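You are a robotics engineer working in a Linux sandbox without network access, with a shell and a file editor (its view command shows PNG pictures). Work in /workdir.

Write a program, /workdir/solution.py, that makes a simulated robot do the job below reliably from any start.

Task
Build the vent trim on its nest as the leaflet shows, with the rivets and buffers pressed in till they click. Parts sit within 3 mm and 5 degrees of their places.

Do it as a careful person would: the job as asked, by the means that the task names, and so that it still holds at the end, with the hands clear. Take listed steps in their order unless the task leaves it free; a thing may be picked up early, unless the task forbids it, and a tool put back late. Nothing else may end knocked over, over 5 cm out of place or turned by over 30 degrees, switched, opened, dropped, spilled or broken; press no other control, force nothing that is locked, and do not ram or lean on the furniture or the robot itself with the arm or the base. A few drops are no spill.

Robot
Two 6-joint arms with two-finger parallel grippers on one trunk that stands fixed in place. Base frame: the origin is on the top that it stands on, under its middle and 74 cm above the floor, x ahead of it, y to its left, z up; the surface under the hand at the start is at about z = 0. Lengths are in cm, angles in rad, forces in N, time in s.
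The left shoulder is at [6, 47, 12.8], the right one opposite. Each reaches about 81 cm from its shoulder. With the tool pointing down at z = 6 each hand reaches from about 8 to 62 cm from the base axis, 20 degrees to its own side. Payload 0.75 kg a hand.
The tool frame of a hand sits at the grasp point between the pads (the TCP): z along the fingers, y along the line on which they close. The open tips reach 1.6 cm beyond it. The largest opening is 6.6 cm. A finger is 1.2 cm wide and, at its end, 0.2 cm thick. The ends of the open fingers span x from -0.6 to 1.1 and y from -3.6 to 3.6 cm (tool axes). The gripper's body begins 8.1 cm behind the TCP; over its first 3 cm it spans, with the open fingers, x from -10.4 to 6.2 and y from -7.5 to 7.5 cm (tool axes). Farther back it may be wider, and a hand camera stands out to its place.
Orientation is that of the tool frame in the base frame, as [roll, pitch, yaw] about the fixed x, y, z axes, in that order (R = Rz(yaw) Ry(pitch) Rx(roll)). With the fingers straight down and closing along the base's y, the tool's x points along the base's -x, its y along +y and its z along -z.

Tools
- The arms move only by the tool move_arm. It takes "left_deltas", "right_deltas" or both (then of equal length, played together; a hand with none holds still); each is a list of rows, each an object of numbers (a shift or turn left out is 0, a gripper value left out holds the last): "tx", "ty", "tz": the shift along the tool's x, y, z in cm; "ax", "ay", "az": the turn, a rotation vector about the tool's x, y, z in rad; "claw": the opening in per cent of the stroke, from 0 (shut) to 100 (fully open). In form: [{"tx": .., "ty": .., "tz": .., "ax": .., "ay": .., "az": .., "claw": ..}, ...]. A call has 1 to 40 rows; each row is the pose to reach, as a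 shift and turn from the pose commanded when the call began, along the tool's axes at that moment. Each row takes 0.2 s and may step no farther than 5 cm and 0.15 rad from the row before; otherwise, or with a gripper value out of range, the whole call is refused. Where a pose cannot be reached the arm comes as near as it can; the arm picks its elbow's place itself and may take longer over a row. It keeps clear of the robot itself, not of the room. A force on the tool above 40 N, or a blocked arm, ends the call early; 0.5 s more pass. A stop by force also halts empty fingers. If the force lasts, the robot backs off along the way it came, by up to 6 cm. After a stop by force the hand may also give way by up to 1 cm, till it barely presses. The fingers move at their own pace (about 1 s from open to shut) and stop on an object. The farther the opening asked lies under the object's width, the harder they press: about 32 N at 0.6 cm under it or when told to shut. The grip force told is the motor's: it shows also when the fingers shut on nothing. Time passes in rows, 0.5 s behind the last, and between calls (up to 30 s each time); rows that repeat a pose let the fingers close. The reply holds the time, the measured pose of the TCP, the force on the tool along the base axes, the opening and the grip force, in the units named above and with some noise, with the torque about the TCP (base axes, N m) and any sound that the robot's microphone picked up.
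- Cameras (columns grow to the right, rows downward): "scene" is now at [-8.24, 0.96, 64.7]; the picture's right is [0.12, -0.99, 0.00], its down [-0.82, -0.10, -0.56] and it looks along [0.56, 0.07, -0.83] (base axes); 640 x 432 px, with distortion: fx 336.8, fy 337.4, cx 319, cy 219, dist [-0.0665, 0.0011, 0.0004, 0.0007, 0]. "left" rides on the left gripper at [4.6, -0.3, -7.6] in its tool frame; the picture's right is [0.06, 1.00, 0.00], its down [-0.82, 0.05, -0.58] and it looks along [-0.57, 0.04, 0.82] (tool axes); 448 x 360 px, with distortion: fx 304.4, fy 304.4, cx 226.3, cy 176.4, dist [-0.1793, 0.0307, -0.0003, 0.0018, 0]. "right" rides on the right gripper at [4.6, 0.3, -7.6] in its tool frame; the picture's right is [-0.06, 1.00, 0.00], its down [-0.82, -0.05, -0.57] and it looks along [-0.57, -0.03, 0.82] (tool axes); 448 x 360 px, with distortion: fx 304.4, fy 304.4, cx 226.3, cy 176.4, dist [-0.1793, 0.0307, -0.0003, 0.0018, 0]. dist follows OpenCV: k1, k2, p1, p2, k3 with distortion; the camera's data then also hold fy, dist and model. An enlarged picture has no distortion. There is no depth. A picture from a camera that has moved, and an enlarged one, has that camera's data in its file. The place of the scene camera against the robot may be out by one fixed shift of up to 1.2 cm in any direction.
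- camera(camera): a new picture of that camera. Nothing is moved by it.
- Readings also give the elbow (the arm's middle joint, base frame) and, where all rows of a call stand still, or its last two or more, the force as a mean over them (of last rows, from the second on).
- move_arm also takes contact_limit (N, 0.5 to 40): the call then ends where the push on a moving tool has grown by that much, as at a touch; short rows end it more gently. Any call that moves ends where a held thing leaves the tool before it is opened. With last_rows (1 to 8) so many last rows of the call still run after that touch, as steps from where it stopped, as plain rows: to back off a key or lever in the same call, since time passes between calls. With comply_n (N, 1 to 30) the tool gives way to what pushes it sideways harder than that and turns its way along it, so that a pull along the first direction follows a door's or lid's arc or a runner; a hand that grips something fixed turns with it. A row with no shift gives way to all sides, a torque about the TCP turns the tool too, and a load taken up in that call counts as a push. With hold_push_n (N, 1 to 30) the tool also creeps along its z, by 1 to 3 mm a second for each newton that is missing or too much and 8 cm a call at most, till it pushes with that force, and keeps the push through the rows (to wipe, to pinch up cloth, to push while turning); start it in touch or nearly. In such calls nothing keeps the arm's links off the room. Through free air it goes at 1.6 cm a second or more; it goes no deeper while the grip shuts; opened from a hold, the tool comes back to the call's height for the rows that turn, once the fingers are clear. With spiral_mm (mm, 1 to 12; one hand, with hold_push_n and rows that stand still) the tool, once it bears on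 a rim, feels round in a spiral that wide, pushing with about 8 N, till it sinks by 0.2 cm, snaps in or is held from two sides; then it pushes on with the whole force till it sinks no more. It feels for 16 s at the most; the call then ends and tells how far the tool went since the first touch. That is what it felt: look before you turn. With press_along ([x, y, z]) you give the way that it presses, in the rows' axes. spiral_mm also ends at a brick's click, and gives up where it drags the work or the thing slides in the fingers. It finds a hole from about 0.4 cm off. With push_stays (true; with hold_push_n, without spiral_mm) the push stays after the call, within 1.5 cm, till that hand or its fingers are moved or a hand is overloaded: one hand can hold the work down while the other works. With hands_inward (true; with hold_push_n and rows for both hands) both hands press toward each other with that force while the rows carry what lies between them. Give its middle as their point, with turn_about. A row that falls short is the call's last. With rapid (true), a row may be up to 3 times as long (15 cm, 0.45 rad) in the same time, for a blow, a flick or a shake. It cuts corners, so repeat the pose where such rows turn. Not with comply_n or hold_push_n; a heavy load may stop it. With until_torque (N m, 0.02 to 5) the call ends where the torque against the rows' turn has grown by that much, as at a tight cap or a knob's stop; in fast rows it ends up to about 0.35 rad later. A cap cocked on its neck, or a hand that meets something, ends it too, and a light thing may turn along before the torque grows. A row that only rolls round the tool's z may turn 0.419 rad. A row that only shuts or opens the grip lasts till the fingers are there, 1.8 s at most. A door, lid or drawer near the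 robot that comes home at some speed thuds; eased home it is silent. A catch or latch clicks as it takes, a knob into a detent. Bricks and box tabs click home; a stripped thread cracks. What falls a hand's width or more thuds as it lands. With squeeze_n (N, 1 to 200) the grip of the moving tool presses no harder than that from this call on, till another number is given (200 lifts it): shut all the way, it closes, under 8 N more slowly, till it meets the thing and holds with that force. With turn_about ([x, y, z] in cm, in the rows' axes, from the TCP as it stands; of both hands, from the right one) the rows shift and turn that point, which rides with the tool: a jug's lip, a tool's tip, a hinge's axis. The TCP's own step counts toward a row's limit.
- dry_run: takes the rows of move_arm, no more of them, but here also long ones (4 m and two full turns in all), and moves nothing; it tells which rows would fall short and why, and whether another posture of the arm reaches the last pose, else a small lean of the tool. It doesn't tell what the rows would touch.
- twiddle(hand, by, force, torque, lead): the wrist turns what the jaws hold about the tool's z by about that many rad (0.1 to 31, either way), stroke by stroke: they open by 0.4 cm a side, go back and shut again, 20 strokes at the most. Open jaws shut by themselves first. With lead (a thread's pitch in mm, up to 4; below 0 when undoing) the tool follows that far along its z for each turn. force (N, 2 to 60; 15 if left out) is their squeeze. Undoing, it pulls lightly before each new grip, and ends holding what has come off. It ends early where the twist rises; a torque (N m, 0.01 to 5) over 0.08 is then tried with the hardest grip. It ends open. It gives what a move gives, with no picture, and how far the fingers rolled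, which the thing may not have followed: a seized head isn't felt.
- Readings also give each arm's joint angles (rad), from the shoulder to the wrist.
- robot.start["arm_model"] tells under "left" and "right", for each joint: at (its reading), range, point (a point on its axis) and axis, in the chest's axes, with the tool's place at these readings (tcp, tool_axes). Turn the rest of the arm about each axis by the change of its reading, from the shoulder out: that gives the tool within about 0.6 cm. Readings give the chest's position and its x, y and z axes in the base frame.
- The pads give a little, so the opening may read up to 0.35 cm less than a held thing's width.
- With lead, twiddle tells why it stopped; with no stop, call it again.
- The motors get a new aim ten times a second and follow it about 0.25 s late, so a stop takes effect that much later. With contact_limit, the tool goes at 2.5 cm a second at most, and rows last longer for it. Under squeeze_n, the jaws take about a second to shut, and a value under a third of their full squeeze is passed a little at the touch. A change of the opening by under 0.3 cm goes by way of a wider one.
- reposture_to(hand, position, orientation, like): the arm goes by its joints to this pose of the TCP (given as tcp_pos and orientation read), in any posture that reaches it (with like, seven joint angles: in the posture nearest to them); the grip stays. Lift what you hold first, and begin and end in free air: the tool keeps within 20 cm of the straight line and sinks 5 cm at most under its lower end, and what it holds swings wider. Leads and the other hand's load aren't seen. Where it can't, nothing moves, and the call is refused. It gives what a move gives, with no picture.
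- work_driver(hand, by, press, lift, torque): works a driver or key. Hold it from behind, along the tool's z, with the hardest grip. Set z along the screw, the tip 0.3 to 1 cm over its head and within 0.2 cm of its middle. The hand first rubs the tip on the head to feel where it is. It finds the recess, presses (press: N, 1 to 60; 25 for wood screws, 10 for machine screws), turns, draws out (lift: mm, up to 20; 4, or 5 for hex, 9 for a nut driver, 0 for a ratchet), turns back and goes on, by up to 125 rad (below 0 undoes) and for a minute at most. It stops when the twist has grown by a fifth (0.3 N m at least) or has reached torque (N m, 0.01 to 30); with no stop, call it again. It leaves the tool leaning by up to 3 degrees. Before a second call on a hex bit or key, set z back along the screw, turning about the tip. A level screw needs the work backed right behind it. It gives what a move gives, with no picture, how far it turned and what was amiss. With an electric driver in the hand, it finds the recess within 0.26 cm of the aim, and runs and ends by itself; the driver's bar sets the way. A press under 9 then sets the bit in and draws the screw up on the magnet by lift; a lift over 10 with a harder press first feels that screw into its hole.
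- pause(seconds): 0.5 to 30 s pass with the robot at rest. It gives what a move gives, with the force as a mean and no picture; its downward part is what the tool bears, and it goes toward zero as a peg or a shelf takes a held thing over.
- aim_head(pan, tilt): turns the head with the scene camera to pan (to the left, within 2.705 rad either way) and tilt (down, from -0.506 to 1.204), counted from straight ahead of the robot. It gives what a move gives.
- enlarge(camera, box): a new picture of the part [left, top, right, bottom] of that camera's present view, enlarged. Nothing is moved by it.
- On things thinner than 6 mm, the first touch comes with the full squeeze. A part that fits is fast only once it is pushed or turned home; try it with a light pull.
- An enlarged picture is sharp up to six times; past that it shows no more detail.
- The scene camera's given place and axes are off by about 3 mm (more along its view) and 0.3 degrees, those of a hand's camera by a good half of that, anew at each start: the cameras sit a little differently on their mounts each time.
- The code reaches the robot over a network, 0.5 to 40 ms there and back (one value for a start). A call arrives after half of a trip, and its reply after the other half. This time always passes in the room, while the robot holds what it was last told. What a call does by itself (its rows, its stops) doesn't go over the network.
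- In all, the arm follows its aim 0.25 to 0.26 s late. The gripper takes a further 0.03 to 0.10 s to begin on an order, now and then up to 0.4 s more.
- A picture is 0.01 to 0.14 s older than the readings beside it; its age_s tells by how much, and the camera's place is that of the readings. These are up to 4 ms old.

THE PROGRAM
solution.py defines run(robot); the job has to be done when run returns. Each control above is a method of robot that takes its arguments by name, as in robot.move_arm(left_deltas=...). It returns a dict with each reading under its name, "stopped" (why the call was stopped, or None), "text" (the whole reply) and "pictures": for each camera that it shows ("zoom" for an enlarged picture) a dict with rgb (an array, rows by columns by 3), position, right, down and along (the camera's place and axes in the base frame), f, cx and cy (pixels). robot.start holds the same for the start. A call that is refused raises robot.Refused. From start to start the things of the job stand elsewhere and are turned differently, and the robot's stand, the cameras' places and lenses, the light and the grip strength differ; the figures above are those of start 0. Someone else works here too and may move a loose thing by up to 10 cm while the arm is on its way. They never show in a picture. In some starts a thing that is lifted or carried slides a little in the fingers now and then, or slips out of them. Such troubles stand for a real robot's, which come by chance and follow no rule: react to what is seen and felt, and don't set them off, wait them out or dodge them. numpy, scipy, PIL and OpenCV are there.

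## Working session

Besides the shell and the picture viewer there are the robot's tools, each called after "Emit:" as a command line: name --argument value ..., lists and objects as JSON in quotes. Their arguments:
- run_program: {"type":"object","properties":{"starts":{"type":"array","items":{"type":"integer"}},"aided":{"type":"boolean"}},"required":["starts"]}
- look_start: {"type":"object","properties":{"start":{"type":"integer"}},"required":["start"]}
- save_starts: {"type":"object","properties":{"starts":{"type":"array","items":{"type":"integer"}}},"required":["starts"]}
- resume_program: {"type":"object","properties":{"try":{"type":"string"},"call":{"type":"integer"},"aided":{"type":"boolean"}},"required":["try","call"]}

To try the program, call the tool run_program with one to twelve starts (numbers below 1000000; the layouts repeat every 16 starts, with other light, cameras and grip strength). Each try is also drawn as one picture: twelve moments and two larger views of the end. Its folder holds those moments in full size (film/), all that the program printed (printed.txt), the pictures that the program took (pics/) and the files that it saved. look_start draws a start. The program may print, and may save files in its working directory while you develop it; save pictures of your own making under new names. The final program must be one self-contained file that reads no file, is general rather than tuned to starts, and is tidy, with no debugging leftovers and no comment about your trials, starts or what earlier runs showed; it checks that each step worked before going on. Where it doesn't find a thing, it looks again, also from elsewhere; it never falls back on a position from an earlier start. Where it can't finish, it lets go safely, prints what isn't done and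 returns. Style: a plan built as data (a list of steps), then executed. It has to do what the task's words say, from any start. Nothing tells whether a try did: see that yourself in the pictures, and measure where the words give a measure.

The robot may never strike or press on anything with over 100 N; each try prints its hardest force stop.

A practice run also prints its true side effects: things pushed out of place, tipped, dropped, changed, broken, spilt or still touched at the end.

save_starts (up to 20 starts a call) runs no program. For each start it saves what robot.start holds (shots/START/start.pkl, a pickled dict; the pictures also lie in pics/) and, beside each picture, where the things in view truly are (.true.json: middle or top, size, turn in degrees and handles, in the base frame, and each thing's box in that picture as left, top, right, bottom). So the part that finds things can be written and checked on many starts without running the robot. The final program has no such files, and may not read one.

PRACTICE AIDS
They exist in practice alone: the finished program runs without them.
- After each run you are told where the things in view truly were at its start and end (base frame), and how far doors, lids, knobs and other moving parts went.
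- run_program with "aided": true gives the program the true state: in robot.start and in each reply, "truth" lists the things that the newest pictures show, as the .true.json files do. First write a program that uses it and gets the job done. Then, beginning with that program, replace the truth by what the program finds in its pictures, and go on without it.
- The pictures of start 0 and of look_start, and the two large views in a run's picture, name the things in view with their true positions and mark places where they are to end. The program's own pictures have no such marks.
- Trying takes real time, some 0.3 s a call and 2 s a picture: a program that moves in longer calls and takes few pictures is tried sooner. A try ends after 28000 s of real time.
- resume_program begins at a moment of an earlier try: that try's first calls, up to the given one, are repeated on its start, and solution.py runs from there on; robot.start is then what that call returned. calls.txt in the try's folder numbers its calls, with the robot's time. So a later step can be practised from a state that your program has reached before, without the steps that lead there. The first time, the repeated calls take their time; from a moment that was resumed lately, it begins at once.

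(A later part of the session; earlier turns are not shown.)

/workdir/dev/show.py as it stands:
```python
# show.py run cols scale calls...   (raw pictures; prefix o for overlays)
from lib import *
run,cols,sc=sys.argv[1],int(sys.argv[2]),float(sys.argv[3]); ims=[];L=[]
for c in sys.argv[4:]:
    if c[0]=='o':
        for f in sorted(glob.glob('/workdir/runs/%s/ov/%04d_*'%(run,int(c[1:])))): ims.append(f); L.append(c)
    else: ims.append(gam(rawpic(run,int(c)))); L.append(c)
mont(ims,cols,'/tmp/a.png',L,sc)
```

```bash
cd /workdir/runs; tail -n 40 /tmp/mem.txt | awk 'NR%5==0'; n=$(grep -n "rivet in the rim" 016_start38/out.txt | head -1 | cut -d: -f1); tail -n +$n 016_start38/out.txt | grep -v "see . \(carrier\|rim\|closing\|nest\)" | head -75 | cut -c1-200; tail -qn1 016_start*/out.txt
```

```text
05:07:08 966 1.15
05:09:38 963 0.83
05:12:08 785 0.46
05:14:38 804 0.19
05:17:09 807 0.34
05:19:39 805 0.23
05:22:09 678 0.11
05:24:39 414 0.72
[348 446/517] ===== rivet in the rim
[348 446/518] == plan rivet cost 0.8 right w 1.4 lean 17 at [ 27.78 -17.47   0.7 ] tilt 77.0 yaw -6.0 
[348 446/518] == pick
[349 454/520]   move l 27 to [27. 47. 24.] lean -14 miss [ 0.06  0.06 -0.03] 1.7 mrad F [0.2 0.3 0. ] w 6.56
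[350 459/522]   move r 17 to [ 27.98 -17.49   4.02] lean 17 miss [-0.02  0.    0.1 ] 5.6 mrad F [ 0.1 -0.2 -0.9] w 2.79
[351 459/523]    see r rivet10 sup 0.74 seen 11 chi 0.3 d [ 0.09 -0.15 -0.  ] [ 27.86 -17.61   0.7 ] tilt 77.0 yaw -9.2 | err [ 0.09 -0.1   0.04] tilt 77
[352 461/524]   move r 4 to [ 28.06 -17.65   2.32] lean 17 miss [-0.08 -0.11 -0.08] 6.9 mrad F [-0.6 -1.4 -0.9] w 2.07
[353 461/525]    see r rivet10 sup 0.70 seen 11 chi 0.6 d [-0.01 -0.01 -0.01] [ 27.88 -17.63   0.69] tilt 77.0 yaw -9.2 | err [ 0.11 -0.12  0.04] tilt 77
[354 463/525]   move r 4 to [ 28.08 -17.67   0.52] lean 17 miss [ 0.02  0.06 -0.01] 7.0 mrad F [ 1.   1.  -0.3] w 2.07
[355 463/526]    see r rivet10 sup 0.69 seen 11 chi 2.7 d [ 0.03 -0.01 -0.  ] [ 27.9  -17.62   0.69] tilt 77.1 yaw -9.2 | err [ 0.13 -0.11  0.04] tilt 77
[356 464/527]   grip r (0.0,) w 1.29 F 21.3
[357 467/528]   move r 6 to [ 28.11 -17.63   4.  ] lean 17 miss [-0.03  0.   -0.04] 5.5 mrad F [-0.4  0.5 -0.1] w 1.29
[358 467/529]    see r rivet10 sup 0.74 seen 9 chi 1.0 d [-0.01  0.04 -0.03] [ 27.88 -17.54   4.13] tilt 77.8 yaw -10.9 | err [ 0.2  -0.11 -0.02] tilt 77
[358 467/529] == seat_part
[359 473/533]   move r 25 to [40.42 -9.15  7.67] lean -61 miss [-0.07 -0.03  0.  ] 1.9 mrad F [-0.4 -0.4  0.4] w 1.29
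[360 473/534]    MISS right rim sup 0.45 seen 59 | err [ 0.16 -0.03 -0.06] tilt 0
[361 473/535]    see s rivet10 sup 0.53 seen 7 chi 3.5 d [-0.04  0.05 -0.03] [40.29 -9.32  7.48] tilt 0.4 yaw 105.3 | err [-0.01 -0.01  0.08] tilt 1
[362 473/536]    see l rivet10 sup 0.80 seen 8 chi 0.8 d [ 0.03  0.   -0.  ] [40.3  -9.32  7.47] tilt 0.4 yaw 105.3 | err [ 0.   -0.01  0.07] tilt 1
[363 473/537]    see r rivet10 sup 0.75 seen 9 chi 0.0 d [ 0.  0. -0.] [40.31 -9.32  7.49] tilt 0.3 yaw 105.3 | err [ 0.01 -0.01  0.09] tilt 1
[364 476/538]   move r 4 to [40.44 -9.21  6.19] lean -61 miss [-0.06  0.03  0.09] 4.7 mrad F [ 1.1  0.8 -0.9] w 1.29
[366 476/541]    see s rivet10 sup 0.77 seen 7 chi 0.9 d [-0.   -0.02 -0.  ] [40.39 -9.33  6.07] tilt 0.2 yaw 105.2 | err [ 0.09 -0.03  0.07] tilt 1
[367 476/542]    see l rivet10 sup 0.84 seen 8 chi 0.5 d [ 0.01 -0.    0.01] [40.39 -9.33  6.07] tilt 0.3 yaw 105.1 | err [ 0.09 -0.03  0.07] tilt 1
[368 476/542]    see r rivet10 sup 0.71 seen 9 chi 0.0 d [ 0. -0. -0.] [40.39 -9.34  6.07] tilt 0.3 yaw 105.1 | err [ 0.09 -0.04  0.07] tilt 1
[368 476/542]   misfit rivet 0.07 0.09
[369 485/549]   move r 28 to [40.44 -9.19  4.19] lean -61 miss [ 0.04 -0.06 -0.08] 5.3 mrad F [-0.6 -1.3  0.9] w 1.29
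[370 485/550]    MISS right closing bar sup 0.50 seen 11 | err [-0.   -0.1   0.03] tilt 0
[371 485/552]    see s rivet10 sup 0.92 seen 4 chi 0.3 d [-0.02 -0.03 -0.01] [40.44 -9.43  3.9 ] tilt 0.1 yaw 104.8 | err [ 0.04 -0.03  0.  ] tilt 1
[372 485/555]    see l rivet10 sup 0.88 seen 4 chi 1.2 d [0.01 0.   0.02] [40.45 -9.42  3.92] tilt 0.4 yaw 104.8 | err [ 0.04 -0.02  0.02] tilt 1
[373 485/556]    see r rivet10 sup 0.77 seen 6 chi 3.0 d [ 0.02 -0.01 -0.03] [40.46 -9.43  3.91] tilt 1.9 yaw 104.8 | err [ 0.08 -0.04  0.01] tilt 1
[373 485/556]   misfit rivet 0.12 0.07
[374 488/560]   move r 1 to [40.46 -9.19  4.13] lean -61 miss [ 0.02 -0.06 -0.03] 2.2 mrad F [-0.5 -0.5 -0.4] w 1.29
[374 488/560] == release
[375 488/561]   grip r (2.09,) w 2.07 F 0.1
[376 491/562]   move r 6 to [40.46 -9.22  7.66] lean -61 miss [0.07 0.02 0.06] 3.4 mrad F [ 1.7  1.5 -0.5] w 2.07
[377 491/564]    see s rivet10 sup 0.84 seen 6 chi 10.8 d [-0.23  0.05 -0.08] [40.22 -9.34  3.9 ] tilt 0.5 yaw 105.0 | err [-0.17 -0.04  0.3 ] tilt 0
[378 491/565]    see l rivet10 sup 0.92 seen 6 chi 0.9 LOOSE d [ 0.17  0.11 -0.19] [40.39 -9.22  3.72] tilt 1.7 yaw 105.4 | err [-0.02  0.1   0.12] tilt 0
[379 491/565]    see r rivet10 sup 0.95 seen 3 chi 0.7 d [ 0.05 -0.2  -0.09] [40.44 -9.42  3.63] tilt 1.4 yaw 106.0 | err [ 0.03 -0.1   0.03] tilt 0
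[379 491/565] ===== rivet in the rim
[379 491/565]   misfit rivet 0.05 0.15
[379 491/565] == press
[380 496/567]   move r 14 to [40.44 -9.38  7.68] lean -0 miss [ 0.07 -0.01  0.09] 6.7 mrad F [ 0.2  0.4 -1.4] w 0.0
[382 496/569]    see r rivet10 sup 0.97 seen 6 chi 1.8 d [-0.03  0.01  0.01] [40.43 -9.41  3.63] tilt 1.2 yaw 105.0 | err [ 0.02 -0.1   0.03] tilt 0
[382 496/569]   misfit rivet 0.05 0.16
[383 498/570]   move r 6 to [40.44 -9.38  4.73] lean -0 miss [ 0.04 -0.16  0.1 ] 1.6 mrad F [-2.1 -2.8 -1.1] w 0.0
[384 500/571]   move r 3 to [40.44 -9.38  4.73] lean -0 miss [0.16 0.   0.02] 3.0 mrad F [0.6 1.3 0.9] w 0.0
[385 502/572]   move r 3 to [40.44 -9.38  4.73] lean -0 miss [ 0.05 -0.04  0.01] 1.9 mrad F [ 0.6  0.7 -0.5] w 0.0
[386 504/576]   move r 8 to [40.44 -9.38  4.18] lean -0 miss [0.01 0.09 0.17] 4.4 mrad F [-0.5  0.1  0.5] w 0.0
[387 506/579]    TEXT heard: snap
[387 506/579]   move r 3 to [40.44 -9.38  4.18] lean -0 miss [-0.01  0.08  0.06] 2.1 mrad F [-1.   1.   1.8] w 0.0
[388 507/584]   move r 3 to [40.44 -9.38  4.18] lean -0 miss [-0.05  0.03  0.04] 3.5 mrad F [-0.5 -1.3  3.3] w 0.0
[389 509/588]   move r 3 to [40.44 -9.38  4.18] lean -0 miss [-0.05  0.01  0.08] 1.5 mrad F [1.6 0.5 9.3] w 0.0
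[390 510/592]   move r 3 to [40.44 -9.38  4.18] lean -0 miss [-0.05  0.    0.06] 2.6 mrad F [ 1.4  1.1 14.8] w 0.0
[391 512/595]   move r 3 to [40.44 -9.38  4.18] lean -0 miss [-0.06  0.01  0.05] 5.7 mrad F [-2.  -2.4 15.4] w 0.0
[392 513/598]   move r 3 to [40.44 -9.38  4.18] lean -0 miss [-0.05  0.    0.05] 2.4 mrad F [-2.2 -1.9 18. ] w 0.0
[393 516/602]   move r 7 to [40.39 -9.38  7.73] lean -0 miss [-0.03 -0.05  0.06] 3.2 mrad F [ 0.1  0.1 -0.8] w 0.0
[394 516/603]    see s rivet10 sup 0.92 seen 6 chi 1.3 d [-0.    0.02 -0.14] [40.42 -9.4   3.49] tilt 1.5 yaw 105.0 | err [ 0.01 -0.08 -0.01] tilt 0
[395 516/604]    see l rivet10 sup 0.88 seen 6 chi 0.8 d [-0.01 -0.    0.02] [40.42 -9.39  3.51] tilt 1.5 yaw 104.4 | err [ 0.01 -0.08  0.01] tilt 0
[396 516/605]    see r rivet10 sup 0.97 seen 6 chi 0.9 d [-0.    0.02  0.01] [40.41 -9.39  3.52] tilt 1.3 yaw 106.5 | err [ 0.   -0.08  0.02] tilt 0
[396 516/605] ===== rivet in the rim
[396 516/605]   misfit rivet 0.06 0.04
[396 516/605] == press
[397 518/606]   move r 3 to [40.44 -9.38  7.68] lean -0 miss [-0.03 -0.08  0.02] 1.7 mrad F [-0.8 -0.2 -0.6] w 0.0
[399 518/607]    see r rivet10 sup 0.97 seen 6 chi 0.7 d [-0.01  0.    0.01] [40.41 -9.39  3.52] tilt 1.3 yaw 105.9 | err [-0.   -0.08  0.02] tilt 0
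[399 518/607]   misfit rivet 0.07 0.04
[400 521/608]   move r 6 to [40.44 -9.38  4.62] lean 0 miss [0.1  0.02 0.14] 5.4 mrad F [ 1.5  1.5 -0.4] w 0.0
[401 523/609]   move r 3 to [40.44 -9.38  4.62] lean 0 miss [-0.02 -0.01  0.03] 5.1 mrad F [ 0.6 -0.5  0.1] w 0.0
[402 525/612]   move r 8 to [40.44 -9.38  4.18] lean 0 miss [ 0.01 -0.06  0.06] 1.0 mrad F [-1.7 -0.9 -0.8] w 0.0
[403 527/615]   move r 3 to [40.44 -9.38  4.18] lean 0 miss [ 0.08 -0.01  0.06] 2.8 mrad F [-0.2 -0.9  1.9] w 0.0
[404 528/619]   move r 3 to [40.44 -9.38  4.18] lean 0 miss [ 0.08 -0.01  0.04] 2.2 mrad F [1.6 2.4 7.5] w 0.0
[405 530/623]   move r 3 to [40.44 -9.38  4.18] lean 0 miss [ 0.07 -0.01  0.04] 2.2 mrad F [ 0.  -0.8  6.8] w 0.0
[406 531/626]   move r 3 to [40.44 -9.38  4.18] lean 0 miss [ 0.07 -0.01  0.03] 2.2 mrad F [ 2.3  1.6 12.6] w 0.0
[407 533/629]   move r 3 to [40.44 -9.38  4.18] lean 0 miss [ 0.07 -0.01  0.02] 2.8 mrad F [-1.1 -1.3 14.2] w 0.0
[408 534/634]   move r 3 to [40.44 -9.38  4.18] lean 0 miss [ 0.07 -0.01  0.02] 4.5 mrad F [-0.8 -0.8 17.8] w 0.0
[409 537/637]   move r 7 to [40.5  -9.39  7.69] lean 0 miss [ 0.07  0.06 -0.03] 3.0 mrad F [ 1.4  3.3 -0.3] w 0.0
[410 537/639]    see s rivet10 sup 0.93 seen 6 chi 0.1 d [-0.    0.   -0.01] [40.41 -9.39  3.51] tilt 1.6 yaw 105.8 | err [-0.01 -0.07  0.01] tilt 0
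[587 772/1041] END wait 898
[631 871/1164] END wait 988
[253 456/408] END wait 284
[713 917/1243] END wait 1060
```

```bash
cd /workdir/runs; grep -h TEXT 016_*/out.txt | cut -c1-300; n=$(grep -n "===== carrier" 016_start40/out.txt | head -1 | cut -d: -f1); tail -n +$n 016_start40/out.txt | head -50 | cut -c1-200
```

```text
[387 506/579]    TEXT heard: snap
[421 585/664]    TEXT heard: snap
[93 125/139]    TEXT left hand out of reach, approached as far as the arm can: row 14 (row 14: the arm would meet the robot's body; short by 1.5 cm and 0.105 rad)
[506 645/800]    TEXT heard: snap
[92 121/137] ===== carrier on the nest's pins
[92 121/137] == plan carrier cost 1.2 left w 2.3 lean 20 at [16.01 30.09 -0.  ] tilt 0.0 yaw -165.9 
[92 121/137] == pick
[93 125/139]    TEXT left hand out of reach, approached as far as the arm can: row 14 (row 14: the arm would meet the robot's body; short by 1.5 cm and 0.105 rad)
[93 125/139]   move l 17 to [14.44 36.35  3.92] lean 20 miss [2.27 1.8  3.38] 303.8 mrad F [1.  1.1 1.8] w 3.7
[94 125/140]    MISS left carrier sup 0.02 seen 70 | err [-1.49  5.29 -0.  ] tilt 0
[94 125/140] TROUBLE the carrier is not where it should be
[94 125/140] == recover
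[94 125/140] ===== carrier on the nest's pins
[95 130/141]   move l 14 to [27. 47. 24.] lean -14 miss [ 2.47 -2.01  4.48] 292.9 mrad F [ 0.1 -0.8 -0.5] w 6.61
[97 130/143]    see s carrier18 sup 0.84 seen 203 chi 0.2 LOOSE d [0.08 0.1  0.01] [18.77 20.79  0.  ] tilt 0.0 yaw -173.4 | err [0.07 0.09 0.  ] tilt 0
[97 130/143] == plan carrier cost 1.0 left w 2.3 lean 15 at [18.77 20.79  0.  ] tilt 0.0 yaw -173.4 
[97 130/143] == pick
[98 135/145]   move l 18 to [18.02 27.2   3.88] lean 15 miss [-0.83  1.35  3.28] 294.6 mrad F [ 0.  -0.1  0. ] w 3.7
[99 135/146]    see l carrier18 sup 0.65 seen 86 chi 0.5 d [-0.01 -0.02 -0.02] [18.77 20.78 -0.  ] tilt 0.0 yaw -173.4 | err [ 0.07  0.08 -0.  ] tilt 0
[100 138/148]   move l 8 to [18.02 27.19  2.18] lean 15 miss [-0.61  1.36  3.23] 290.2 mrad F [ 0.1 -1.2  0.1] w 3.0
[101 138/148]    see l carrier18 sup 0.66 seen 69 chi 0.6 d [-0.01 -0.   -0.02] [18.76 20.78 -0.  ] tilt 0.0 yaw -173.4 | err [ 0.06  0.08 -0.  ] tilt 0
[102 141/150]   move l 8 to [18.02 27.19  0.38] lean 15 miss [-0.52  1.46  3.08] 277.8 mrad F [ 0.5 -0.7 -1.7] w 3.0
[103 144/151]   move l 6 to [18.02 27.19  0.38] lean 15 miss [-0.45  1.33  3.09] 279.7 mrad F [-0.2 -1.  -0.9] w 3.0
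[104 146/152]   move l 6 to [18.02 27.19  0.38] lean 15 miss [-0.47  1.35  2.96] 272.4 mrad F [ 1.4 -1.1 -2.1] w 3.0
[105 148/153]   move l 6 to [18.02 27.19  0.38] lean 15 miss [-0.41  1.44  3.05] 269.9 mrad F [ 0.8  0.8 -0.9] w 3.0
[106 148/154]    see l carrier18 sup 0.69 seen 57 chi 1.2 d [0.02 0.02 0.01] [18.77 20.78 -0.  ] tilt 0.0 yaw -173.4 | err [ 0.07  0.08 -0.  ] tilt 0
[107 150/154]   grip l (0.0,) w 0.0 F 26.2
[108 151/155]   grip l (3.0,) w 3.0 F 0.0
[108 151/155] TROUBLE the fingers have not got the carrier
[108 151/155] == recover
[109 153/156]   move l 6 to [17.64 28.54  6.95] lean 10 miss [-0.53  1.19  3.11] 269.4 mrad F [ 1.3 -0.9  1.3] w 3.0
[109 153/156] ===== carrier on the nest's pins
[109 153/156] == plan carrier cost 3.1 left w 2.3 lean 20 at [18.77 20.78 -0.  ] tilt 0.0 yaw -173.4 
[109 153/156] == pick
[110 156/157]   move l 7 to [18.02 27.19  3.92] lean 20 miss [-0.54  1.22  2.99] 264.1 mrad F [ 0.9 -0.7  0.2] w 3.7
[111 156/158]    see l carrier18 sup 0.65 seen 83 chi 2.3 d [-0.03  0.02 -0.02] [18.76 20.78 -0.  ] tilt 0.0 yaw -173.4 | err [ 0.06  0.08 -0.  ] tilt 0
[112 159/159]   move l 7 to [18.02 27.19  2.22] lean 20 miss [-0.58  1.38  2.89] 261.7 mrad F [ 0.4  1.8 -0.4] w 3.0
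[113 159/160]    see l carrier18 sup 0.64 seen 65 chi 0.4 d [-0.    0.01 -0.  ] [18.76 20.78 -0.  ] tilt 0.0 yaw -173.4 | err [ 0.06  0.08 -0.  ] tilt 0
[114 162/161]   move l 7 to [18.01 27.19  0.42] lean 20 miss [-0.43  1.46  2.83] 258.3 mrad F [-0.1 -0.5 -2. ] w 3.0
[115 164/161]   move l 6 to [18.01 27.19  0.42] lean 20 miss [-0.36  1.52  2.89] 247.4 mrad F [ 1.  -1.5 -1. ] w 3.0
[116 167/162]   move l 6 to [18.01 27.19  0.42] lean 20 miss [-0.39  1.51  2.68] 247.5 mrad F [ 1.6 -1.9 -1.6] w 3.0
[117 169/163]   move l 6 to [18.01 27.19  0.42] lean 20 miss [-0.36  1.64  2.63] 242.7 mrad F [ 0.2  0.2 -1.1] w 3.0
[118 169/164]    see l carrier18 sup 0.74 seen 50 chi 0.5 d [-0.    0.02  0.  ] [18.76 20.79 -0.  ] tilt 0.0 yaw -173.4 | err [ 0.06  0.09 -0.  ] tilt 0
[119 171/165]   grip l (0.0,) w 0.0 F 26.2
[120 172/165]   grip l (3.0,) w 3.0 F 0.0
[120 172/165] TROUBLE the fingers have not got the carrier
[120 172/165] == recover
[121 174/166]   move l 6 to [17.64 28.77  6.6 ] lean 16 miss [-0.37  1.35  2.84] 247.1 mrad F [ 1.6 -1.5  1.1] w 3.0
[121 174/166] ===== carrier on the nest's pins
[121 174/171] == plan carrier cost 5.5 left w 2.3 lean -20 at [18.76 20.79 -0.  ] tilt 0.0 yaw -173.4 
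[121 174/171] == pick
[122 185/175]   move l 24 to [18.01 27.19  3.92] lean -20 miss [-0.84  1.43  2.54] 250.5 mrad F [-1.5  1.  -1.4] w 3.7
[123 185/176]    see l carrier18 sup 0.58 seen 42 chi 1.6 LOOSE d [-0.05 -0.17 -0.04] [18.7  20.61 -0.01] tilt 0.0 yaw -173.7 | err [ 0.   -0.09 -0.01] tilt 0
[124 188/177]   move l 7 to [17.99 27.02  2.22] lean -20 miss [-0.61  1.6   2.46] 235.2 mrad F [ 1.3 -0.5 -1.3] w 3.0
```

```bash
cd /workdir/runs; grep -B8 -A14 "TROUBLE" 016_start39/out.txt | cut -c1-200; echo; for s in 38 39 41; do echo $s; grep -E "== (plan|seat_part|release|lay)|misfit|move . 2[0-9] .*\] lean|TROUBLE" 016_start$s/out.txt | grep -A1 -E "move . 2[0-9] to \[.* [12]\.[0-9 ]*\] lean" | grep -v "^--" | paste - - | sed 's/  */ /g' | cut -c1-200; done
```

```text
[200 290/298] ===== long vane in a middle pocket
[200 290/298]   misfit long vane 0.06 0.20
[200 290/298] ===== short vane in an outer pocket
[200 290/298] == plan short vane cost 0.5 left w 1.4 lean 0 at [12.08  4.29  0.01] tilt 0.0 yaw -84.2 
[200 290/298] == pick
[201 296/300]   move r 21 to [ 27.   -36.02  24.  ] lean -14 miss [ 0.08 -0.08  0.  ] 2.2 mrad F [1.3 0.1 1.6] w 6.59
[202 301/303]   move l 19 to [12.08  4.29  3.91] lean 0 miss [-0.03  0.12  0.06] 6.7 mrad F [ 0.9  1.8 -0.1] w 2.79
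[203 301/303]    MISS left short vane sup 0.01 seen 45 | err [-6.12 -7.11 -0.05] tilt 0
[203 301/303] TROUBLE the short vane is not where it should be
[203 301/303] == recover
[204 304/304]   move l 6 to [12.03  4.42  7.47] lean 0 miss [0.05 0.04 0.06] 1.7 mrad F [-1.   1.6 -1.3] w 2.79
[204 304/304] ===== short vane in an outer pocket
[204 304/304] == plan short vane cost 0.6 left w 1.4 lean -5 at [ 9.42 -6.13  0.  ] tilt 0.0 yaw 173.4 
[204 304/304] == pick
[205 308/306]   move l 17 to [ 9.42 -6.13  3.95] lean -5 miss [0.1  0.04 0.12] 2.7 mrad F [ 0.2  2.6 -0.2] w 2.79
[206 308/307]    see l short vane4 sup 0.71 seen 45 chi 1.4 LOOSE d [-0.12 -0.45  0.01] [ 9.3  -6.57  0.  ] tilt 0.0 yaw 173.3 | err [-0.2  -0.47 -0.06] tilt 0
[207 311/308]   move l 4 to [ 9.3  -6.57  2.25] lean -5 miss [0.14 0.07 0.18] 4.2 mrad F [-1.   4.7 -0.3] w 2.1
[208 311/309]    see l short vane4 sup 0.70 seen 44 chi 0.2 LOOSE d [ 0.02 -0.1   0.01] [ 9.32 -6.67  0.01] tilt 0.1 yaw 173.2 | err [-0.18 -0.57 -0.05] tilt 0
[209 313/310]   move l 5 to [ 9.32 -6.67  0.45] lean -5 miss [0.2  0.1  0.06] 2.6 mrad F [-0.1  1.3 -0.3] w 2.1
[210 315/311]   move l 3 to [ 9.32 -6.67  0.45] lean -5 miss [-0.16  0.04  0.06] 3.5 mrad F [-0.3  3.9 -0.5] w 2.1
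[211 316/313]   move l 3 to [ 9.32 -6.67  0.45] lean -5 miss [ 0.16 -0.05  0.09] 3.7 mrad F [-0.5  2.5 -0.4] w 2.1
[212 318/315]   move l 3 to [ 9.32 -6.67  0.45] lean -5 miss [0.08 0.   0.01] 1.9 mrad F [ 0.1  2.4 -0.1] w 2.1
[213 318/316]    see l short vane4 sup 0.66 seen 39 chi 1.2 d [-0.02  0.01  0.01] [ 9.31 -6.67  0.01] tilt 0.1 yaw 173.2 | err [-0.19 -0.57 -0.05] tilt 0

38
[142 186/195] move r 22 to [35.86 2.89 2.32] lean 13 miss [-0.06 0.21 0.65] 10.6 mrad F [0.1 1.1 3.7] w 1.33	[145 186/198] misfit long vane 0.37 0.77
[151 198/209] move r 22 to [35.85 2.89 2.22] lean 13 miss [ 0.04 -0.05 0.37] 4.0 mrad F [-2.5 -5.8 -1.6] w 1.33	[154 198/212] misfit long vane 0.16 0.69
[160 209/223] move r 22 to [35.83 2.9 2.19] lean 10 miss [ 0.06 -0.05 0.13] 2.3 mrad F [1.4 1.1 0.8] w 1.33	[163 209/227] misfit long vane 0.11 0.26
[186 241/255] move r 22 to [35.74 -1.1 2.24] lean 5 miss [ 0.06 -0.13 0.04] 1.6 mrad F [-2.4 -2.6 -0.8] w 1.33	[189 241/259] misfit long vane 0.13 0.35
[195 252/270] move r 22 to [35.69 -1.09 2.3 ] lean 10 miss [ 0.15 -0. 0.28] 3.7 mrad F [-0.1 -1.5 0.4] w 1.33	[198 252/273] misfit long vane 0.17 0.45
[204 264/284] move r 22 to [35.75 -1.07 2.26] lean 7 miss [ 0.07 -0.08 0.02] 3.1 mrad F [ 0.3 -1.8 -0.4] w 1.33	[207 264/288] misfit long vane 0.11 0.19
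[234 303/330] move l 22 to [36.43 6.95 2.18] lean -5 miss [0.01 0.11 0.06] 3.3 mrad F [-0.3 2.1 -0.7] w 1.33	[238 303/337] misfit short vane 0.17 0.10
[264 350/393] move r 22 to [36.37 -5.08 2.09] lean 5 miss [ 0.09 -0.02 0.02] 1.9 mrad F [1.2 0.9 0.4] w 1.33	[267 350/397] misfit short vane 0.12 0.12
[296 392/439] move l 22 to [30.91 1.07 2.61] lean -5 miss [0.05 0.02 0.22] 3.6 mrad F [-1.1 2.6 1.4] w 1.56	[300 392/445] misfit rim 0.35 0.55
[307 404/459] move l 22 to [30.88 1.04 2.55] lean -5 miss [0.04 0.1 0.03] 2.2 mrad F [-0.5 2.1 0.6] w 1.56	[311 404/464] misfit rim 0.15 0.05
[338 440/500] move l 22 to [40.89 1.14 2.67] lean 10 miss [0.19 0.08 0.11] 2.0 mrad F [ 1.3 -2. 0.9] w 1.53	[342 440/508] misfit closing bar 0.07 0.03
39
[163 245/252] move l 22 to [35.95 12.98 2.06] lean -0 miss [0.07 0.06 0.01] 4.7 mrad F [ 0.6 -1.6 -0.8] w 1.32	[167 245/257] misfit long vane 0.15 0.15
[192 284/289] move r 22 to [35.86 9.05 2.82] lean 36 miss [ 0.03 -0.06 0.01] 4.7 mrad F [ 0.1 0.2 -0.3] w 1.28	[195 284/292] misfit long vane 0.10 0.31
[227 337/349] move l 22 to [36.94 17.02 1.77] lean -4 miss [-0. 0.02 0.06] 4.1 mrad F [ 0.2 -0.4 1.3] w 1.3	[231 337/355] misfit short vane 0.05 0.07
[257 369/404] move l 22 to [36.15 17. 2.18] lean -3 miss [ 0.04 -0.08 0.21] 4.3 mrad F [ 1.4 -1.7 2.9] w 1.3	[261 369/410] misfit short vane 0.14 0.07
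[289 414/454] move l 22 to [36.3 5.03 2.2 ] lean 5 miss [0.16 0.01 0.1 ] 7.0 mrad F [-0.7 1.3 -0.8] w 1.3	[292 414/458] misfit short vane 0.18 0.20
[318 447/492] move l 22 to [35.94 5.07 1.89] lean 0 miss [ 0.21 -0.04 0.02] 8.0 mrad F [ 0.6 -0.1 -2.4] w 1.32	[321 447/495] misfit short vane 0.12 0.10
[347 480/532] move l 22 to [30.71 11. 2.74] lean -6 miss [0.11 0.03 0.1 ] 2.7 mrad F [-0.1 0.9 1.4] w 1.53	[351 480/538] misfit rim 0.09 0.04
[377 516/581] move l 22 to [40.95 11.08 2.71] lean 11 miss [ 0.05 -0.08 0.15] 10.3 mrad F [ 1.1 -2.5 -2.2] w 1.51	[381 516/588] misfit closing bar 0.16 0.24
41
[143 184/197] move r 22 to [35.89 -1.94 2.13] lean 9 miss [ 0.11 -0.02 0.29] 4.7 mrad F [-1.7 -3.3 2.5] w 1.33	[146 184/200] misfit long vane 0.38 0.71
[152 195/211] move r 22 to [35.88 -1.93 2.18] lean 8 miss [ 0.18 -0. 0.25] 7.6 mrad F [1.6 1.5 5.2] w 1.33	[155 195/214] misfit long vane 0.46 0.72
[161 206/228] move r 22 to [35.89 -1.92 2.23] lean 10 miss [ 0.05 -0.06 0.2 ] 6.1 mrad F [-2. -2.4 1.6] w 1.33	[164 206/232] misfit long vane 0.19 0.38
[170 218/243] move r 22 to [35.82 -1.91 2.05] lean 7 miss [0.15 0.02 0.48] 6.7 mrad F [-1.1 -2.6 3.6] w 1.33	[173 218/246] misfit long vane 0.37 0.78
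[179 229/257] move r 22 to [35.82 -1.87 2.06] lean 4 miss [-0.08 0.16 0.65] 11.2 mrad F [-1. -0.7 5. ] w 1.33	[182 229/261] misfit long vane 0.24 0.69
[214 272/299] move r 22 to [35.78 -1.96 2.15] lean -6 miss [0.01 0. 0.04] 2.8 mrad F [1.1 1.2 1.8] w 1.33	[218 272/304] misfit long vane 0.14 0.23
[243 308/348] move r 22 to [35.86 -5.9 2.21] lean 8 miss [ 0.25 -0.06 0.25] 8.2 mrad F [1.9 2.2 1.8] w 1.33	[246 308/352] misfit long vane 0.46 0.75
[252 319/370] move r 22 to [35.87 -5.87 2.24] lean 8 miss [ 0.1 -0.15 0.23] 7.3 mrad F [-1.2 -1.4 0.3] w 1.33	[255 319/375] misfit long vane 0.39 0.76
[261 330/391] move r 22 to [35.81 -5.83 2.09] lean 4 miss [-0.09 -0.16 0.08] 2.9 mrad F [-1.8 -3. -0.3] w 1.33	[264 330/395] misfit long vane 0.10 0.11
[291 372/434] move r 22 to [36.4 2.09 2.25] lean 11 miss [0.27 0.01 0.27] 8.4 mrad F [-1. -2.3 1.3] w 1.33	[294 372/438] misfit short vane 0.51 0.64
[300 383/449] move r 22 to [36.35 2.11 2.13] lean 7 miss [ 0.17 -0.04 0.52] 3.8 mrad F [-3.6 -6.8 -0.3] w 1.33	[303 383/453] misfit short vane 0.33 0.72
[309 394/465] move r 22 to [36.36 2.1 2.11] lean 6 miss [-0.13 -0.03 0.37] 3.6 mrad F [-4. -6.2 0.4] w 1.33	[312 394/469] misfit short vane 0.05 0.57
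[318 405/481] move r 22 to [36.36 2.12 2.1 ] lean 4 miss [ 0.04 -0.05 0.68] 7.7 mrad F [-3.8 -5.3 4.1] w 1.33	[321 405/485] misfit short vane 0.24 0.73
[327 416/496] move r 22 to [36.36 2.13 2.12] lean 3 miss [-0.14 -0.08 0.06] 2.9 mrad F [-2.2 -3. -0.9] w 1.33	[330 416/499] misfit short vane 0.10 0.31
[355 449/530] move r 22 to [36.53 -9.91 2.05] lean 6 miss [ 0.15 -0.02 0.36] 9.5 mrad F [-0.1 -0.3 6.5] w 1.33	[358 449/534] misfit short vane 0.35 0.69
[364 460/546] move r 22 to [36.51 -9.91 2.04] lean 3 miss [-0.13 -0.04 0.29] 3.6 mrad F [-2.2 -2.8 3.5] w 1.33	[367 460/550] misfit short vane 0.08 0.60
[374 473/564] move r 22 to [36.39 -9.89 2. ] lean 3 miss [ 0.17 -0.03 0.41] 6.0 mrad F [-1.8 -0.8 7. ] w 1.33	[377 473/568] misfit short vane 0.36 0.80
[384 485/585] move r 22 to [36.48 -9.87 2.03] lean -1 miss [-0.06 0.01 0.65] 5.2 mrad F [-4.2 -5.2 7.6] w 1.33	[388 485/591] misfit short vane 0.24 0.74
[395 498/606] move r 22 to [36.47 -9.84 2.03] lean -1 miss [-0.09 -0.08 0.05] 1.3 mrad F [-0.6 0.4 2.2] w 1.33	[399 498/612] misfit short vane 0.10 0.10
[429 546/661] move l 22 to [30.7 -3.94 2.8 ] lean -11 miss [ 0.12 -0.06 0.16] 7.8 mrad F [ 1.6 -2.4 0.5] w 1.55	[433 546/667] misfit rim 0.12 0.30
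[461 590/714] move r 22 to [40.85 -3.69 2.76] lean 5 miss [ 0.03 -0.05 -0.02] 5.2 mrad F [1.3 1.9 0.8] w 1.53	[465 590/722] misfit closing bar 0.09 0.04
```

```bash
cd /workdir/dev; export OMP_NUM_THREADS=1 OPENBLAS_NUM_THREADS=1; awk -F'[[ ]' '$2>=227 && $2<=241' ../runs/016_start39/out.txt | grep -v "see . carrier"| cut -c1-190; awk -F'[[ ]' '$2>=289 && $2<=300' ../runs/016_start39/out.txt | grep -v "see . carrier"| cut -c1-190; python3 show.py 016_start39 3 0.9 206 o206 o208 235 236 237
```

```text
[227 337/349]   move l 22 to [36.94 17.02  1.77] lean -4 miss [-0.    0.02  0.06] 4.1 mrad F [ 0.2 -0.4  1.3] w 1.3
[229 337/351]    see s short vane4 sup 0.62 seen 21 chi 0.1 d [ 0.01 -0.01  0.  ] [36.32 17.05  1.78] tilt 0.3 yaw -90.3 | err [-0.08  0.05  0.02] tilt 1
[230 337/353]    see r short vane4 sup 0.68 seen 24 chi 1.0 d [0.04 0.   0.  ] [36.36 17.05  1.78] tilt 0.4 yaw -90.5 | err [-0.04  0.04  0.02] tilt 1
[231 337/355]    see l short vane4 sup 0.71 seen 40 chi 0.8 d [ 0.    0.02 -0.01] [36.36 17.06  1.77] tilt 0.3 yaw -90.3 | err [-0.04  0.06  0.01] tilt 1
[231 337/355]   misfit short vane 0.05 0.07
[232 340/359]   move l 1 to [36.89 17.03  1.86] lean -4 miss [ 0.05 -0.04  0.  ] 3.2 mrad F [ 2.7 -1.2 -0.4] w 1.3
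[232 340/359] == release
[233 341/360]   grip l (2.1,) w 2.1 F 0.0
[234 344/362]   move l 6 to [36.94 17.08  5.37] lean -4 miss [ 0.03 -0.02  0.01] 2.4 mrad F [ 0.1 -1.   0. ] w 2.1
[235 344/363]    see s short vane4 sup 0.64 seen 29 chi 0.7 d [ 0.05 -0.02  0.01] [36.39 17.01  1.72] tilt 0.3 yaw -89.7 | err [-0.02  0.01 -0.04] tilt 0
[236 344/365]    see r short vane4 sup 0.74 seen 33 chi 0.1 d [-0.01 -0.    0.01] [36.38 17.01  1.72] tilt 0.2 yaw -89.7 | err [-0.02  0.01 -0.04] tilt 0
[237 344/367]    see l short vane4 sup 0.78 seen 44 chi 0.7 LOOSE d [-0.1   0.03  0.19] [36.28 17.04  1.91] tilt 2.3 yaw -89.9 | err [-0.15  0.03  0.14] tilt 0
[237 344/367] ===== short vane in an outer pocket
[237 344/367]   misfit short vane 0.12 0.40
[237 344/367] == plan short vane cost 0.4 left w 1.4 lean -2 at [36.28 17.04  1.91] tilt 2.3 yaw -89.9 
[237 344/367] == pick
[238 348/369]   move l 3 to [36.27 17.04  5.8 ] lean -2 miss [-0.11  0.15 -0.04] 5.5 mrad F [-1.7  1.3 -1.2] w 2.81
[239 348/370]    see l short vane4 sup 0.76 seen 45 chi 0.5 d [-0.01 -0.01  0.02] [36.27 17.04  1.92] tilt 2.3 yaw -89.9 | err [-0.15  0.02  0.16] tilt 0
[240 350/372]   move l 4 to [36.26 17.03  4.12] lean -2 miss [-0.02  0.02  0.03] 2.6 mrad F [-0.1  0.2 -0.2] w 2.1
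[241 350/372]    see l short vane4 sup 0.79 seen 44 chi 0.2 d [-0. -0. -0.] [36.27 17.04  1.92] tilt 2.3 yaw -89.9 | err [-0.15  0.02  0.16] tilt 0
[289 414/454]   move l 22 to [36.3   5.03  2.2 ] lean 5 miss [0.16 0.01 0.1 ] 7.0 mrad F [-0.7  1.3 -0.8] w 1.3
[291 414/456]    see r short vane17 sup 0.70 seen 24 chi 3.2 d [ 0.13 -0.02  0.01] [36.35  5.13  1.86] tilt 0.7 yaw 89.9 | err [ 0.04  0.02 -0.  ] tilt 0
[292 414/458]    see l short vane17 sup 0.57 seen 40 chi 0.7 LOOSE d [-0.1   0.02  0.04] [36.24  5.15  1.91] tilt 0.3 yaw 89.7 | err [-0.06  0.05  0.05] tilt 0
[292 414/458]   misfit short vane 0.18 0.20
[293 416/460]   move l 1 to [36.18  5.16  2.34] lean 5 miss [ 0.31 -0.11 -0.04] 4.6 mrad F [ 5.3 -3.8 -0.9] w 1.3
[293 416/460] == release
[294 417/461]   grip l (2.1,) w 2.1 F 0.0
[295 420/462]   move l 6 to [36.3   5.13  5.47] lean 4 miss [0.02 0.03 0.05] 2.5 mrad F [-1.1  0.1 -0.6] w 2.1
[296 420/463]    see s short vane17 sup 0.75 seen 4 chi 1.6 LOOSE d [0.17 0.14 0.14] [36.5   5.17  1.86] tilt 5.4 yaw 91.6 | err [0.26 0.03 0.09] tilt 0
[297 420/464]    see r short vane17 sup 0.74 seen 31 chi 0.8 LOOSE d [-0.1   0.11 -0.19] [36.4   5.27  1.67] tilt 3.4 yaw 92.3 | err [ 0.12  0.14 -0.09] tilt 0
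[298 420/465]    see l short vane17 sup 0.53 seen 46 chi 3.7 LOOSE d [-0.24 -0.3  -0.06] [36.16  4.98  1.61] tilt 7.0 yaw 90.1 | err [-0.08 -0.06 -0.16] tilt 0
[298 420/465] ===== short vane in an outer pocket
[298 420/465]   misfit short vane 0.20 0.56
[298 420/465] == plan short vane cost 0.6 left w 1.4 lean 0 at [36.16  4.98  1.61] tilt 7.0 yaw 90.1 
[298 420/465] == pick
[299 423/466]   move l 3 to [36.2   5.01  5.55] lean 0 miss [0.11 0.09 0.12] 4.7 mrad F [-1.   1.6  0. ] w 2.81
[300 423/467]    see l short vane17 sup 0.57 seen 45 chi 0.6 d [-0.03  0.   -0.04] [36.14  4.98  1.57] tilt 6.8 yaw 90.1 | err [-0.1  -0.06 -0.2 ] tilt 0
```

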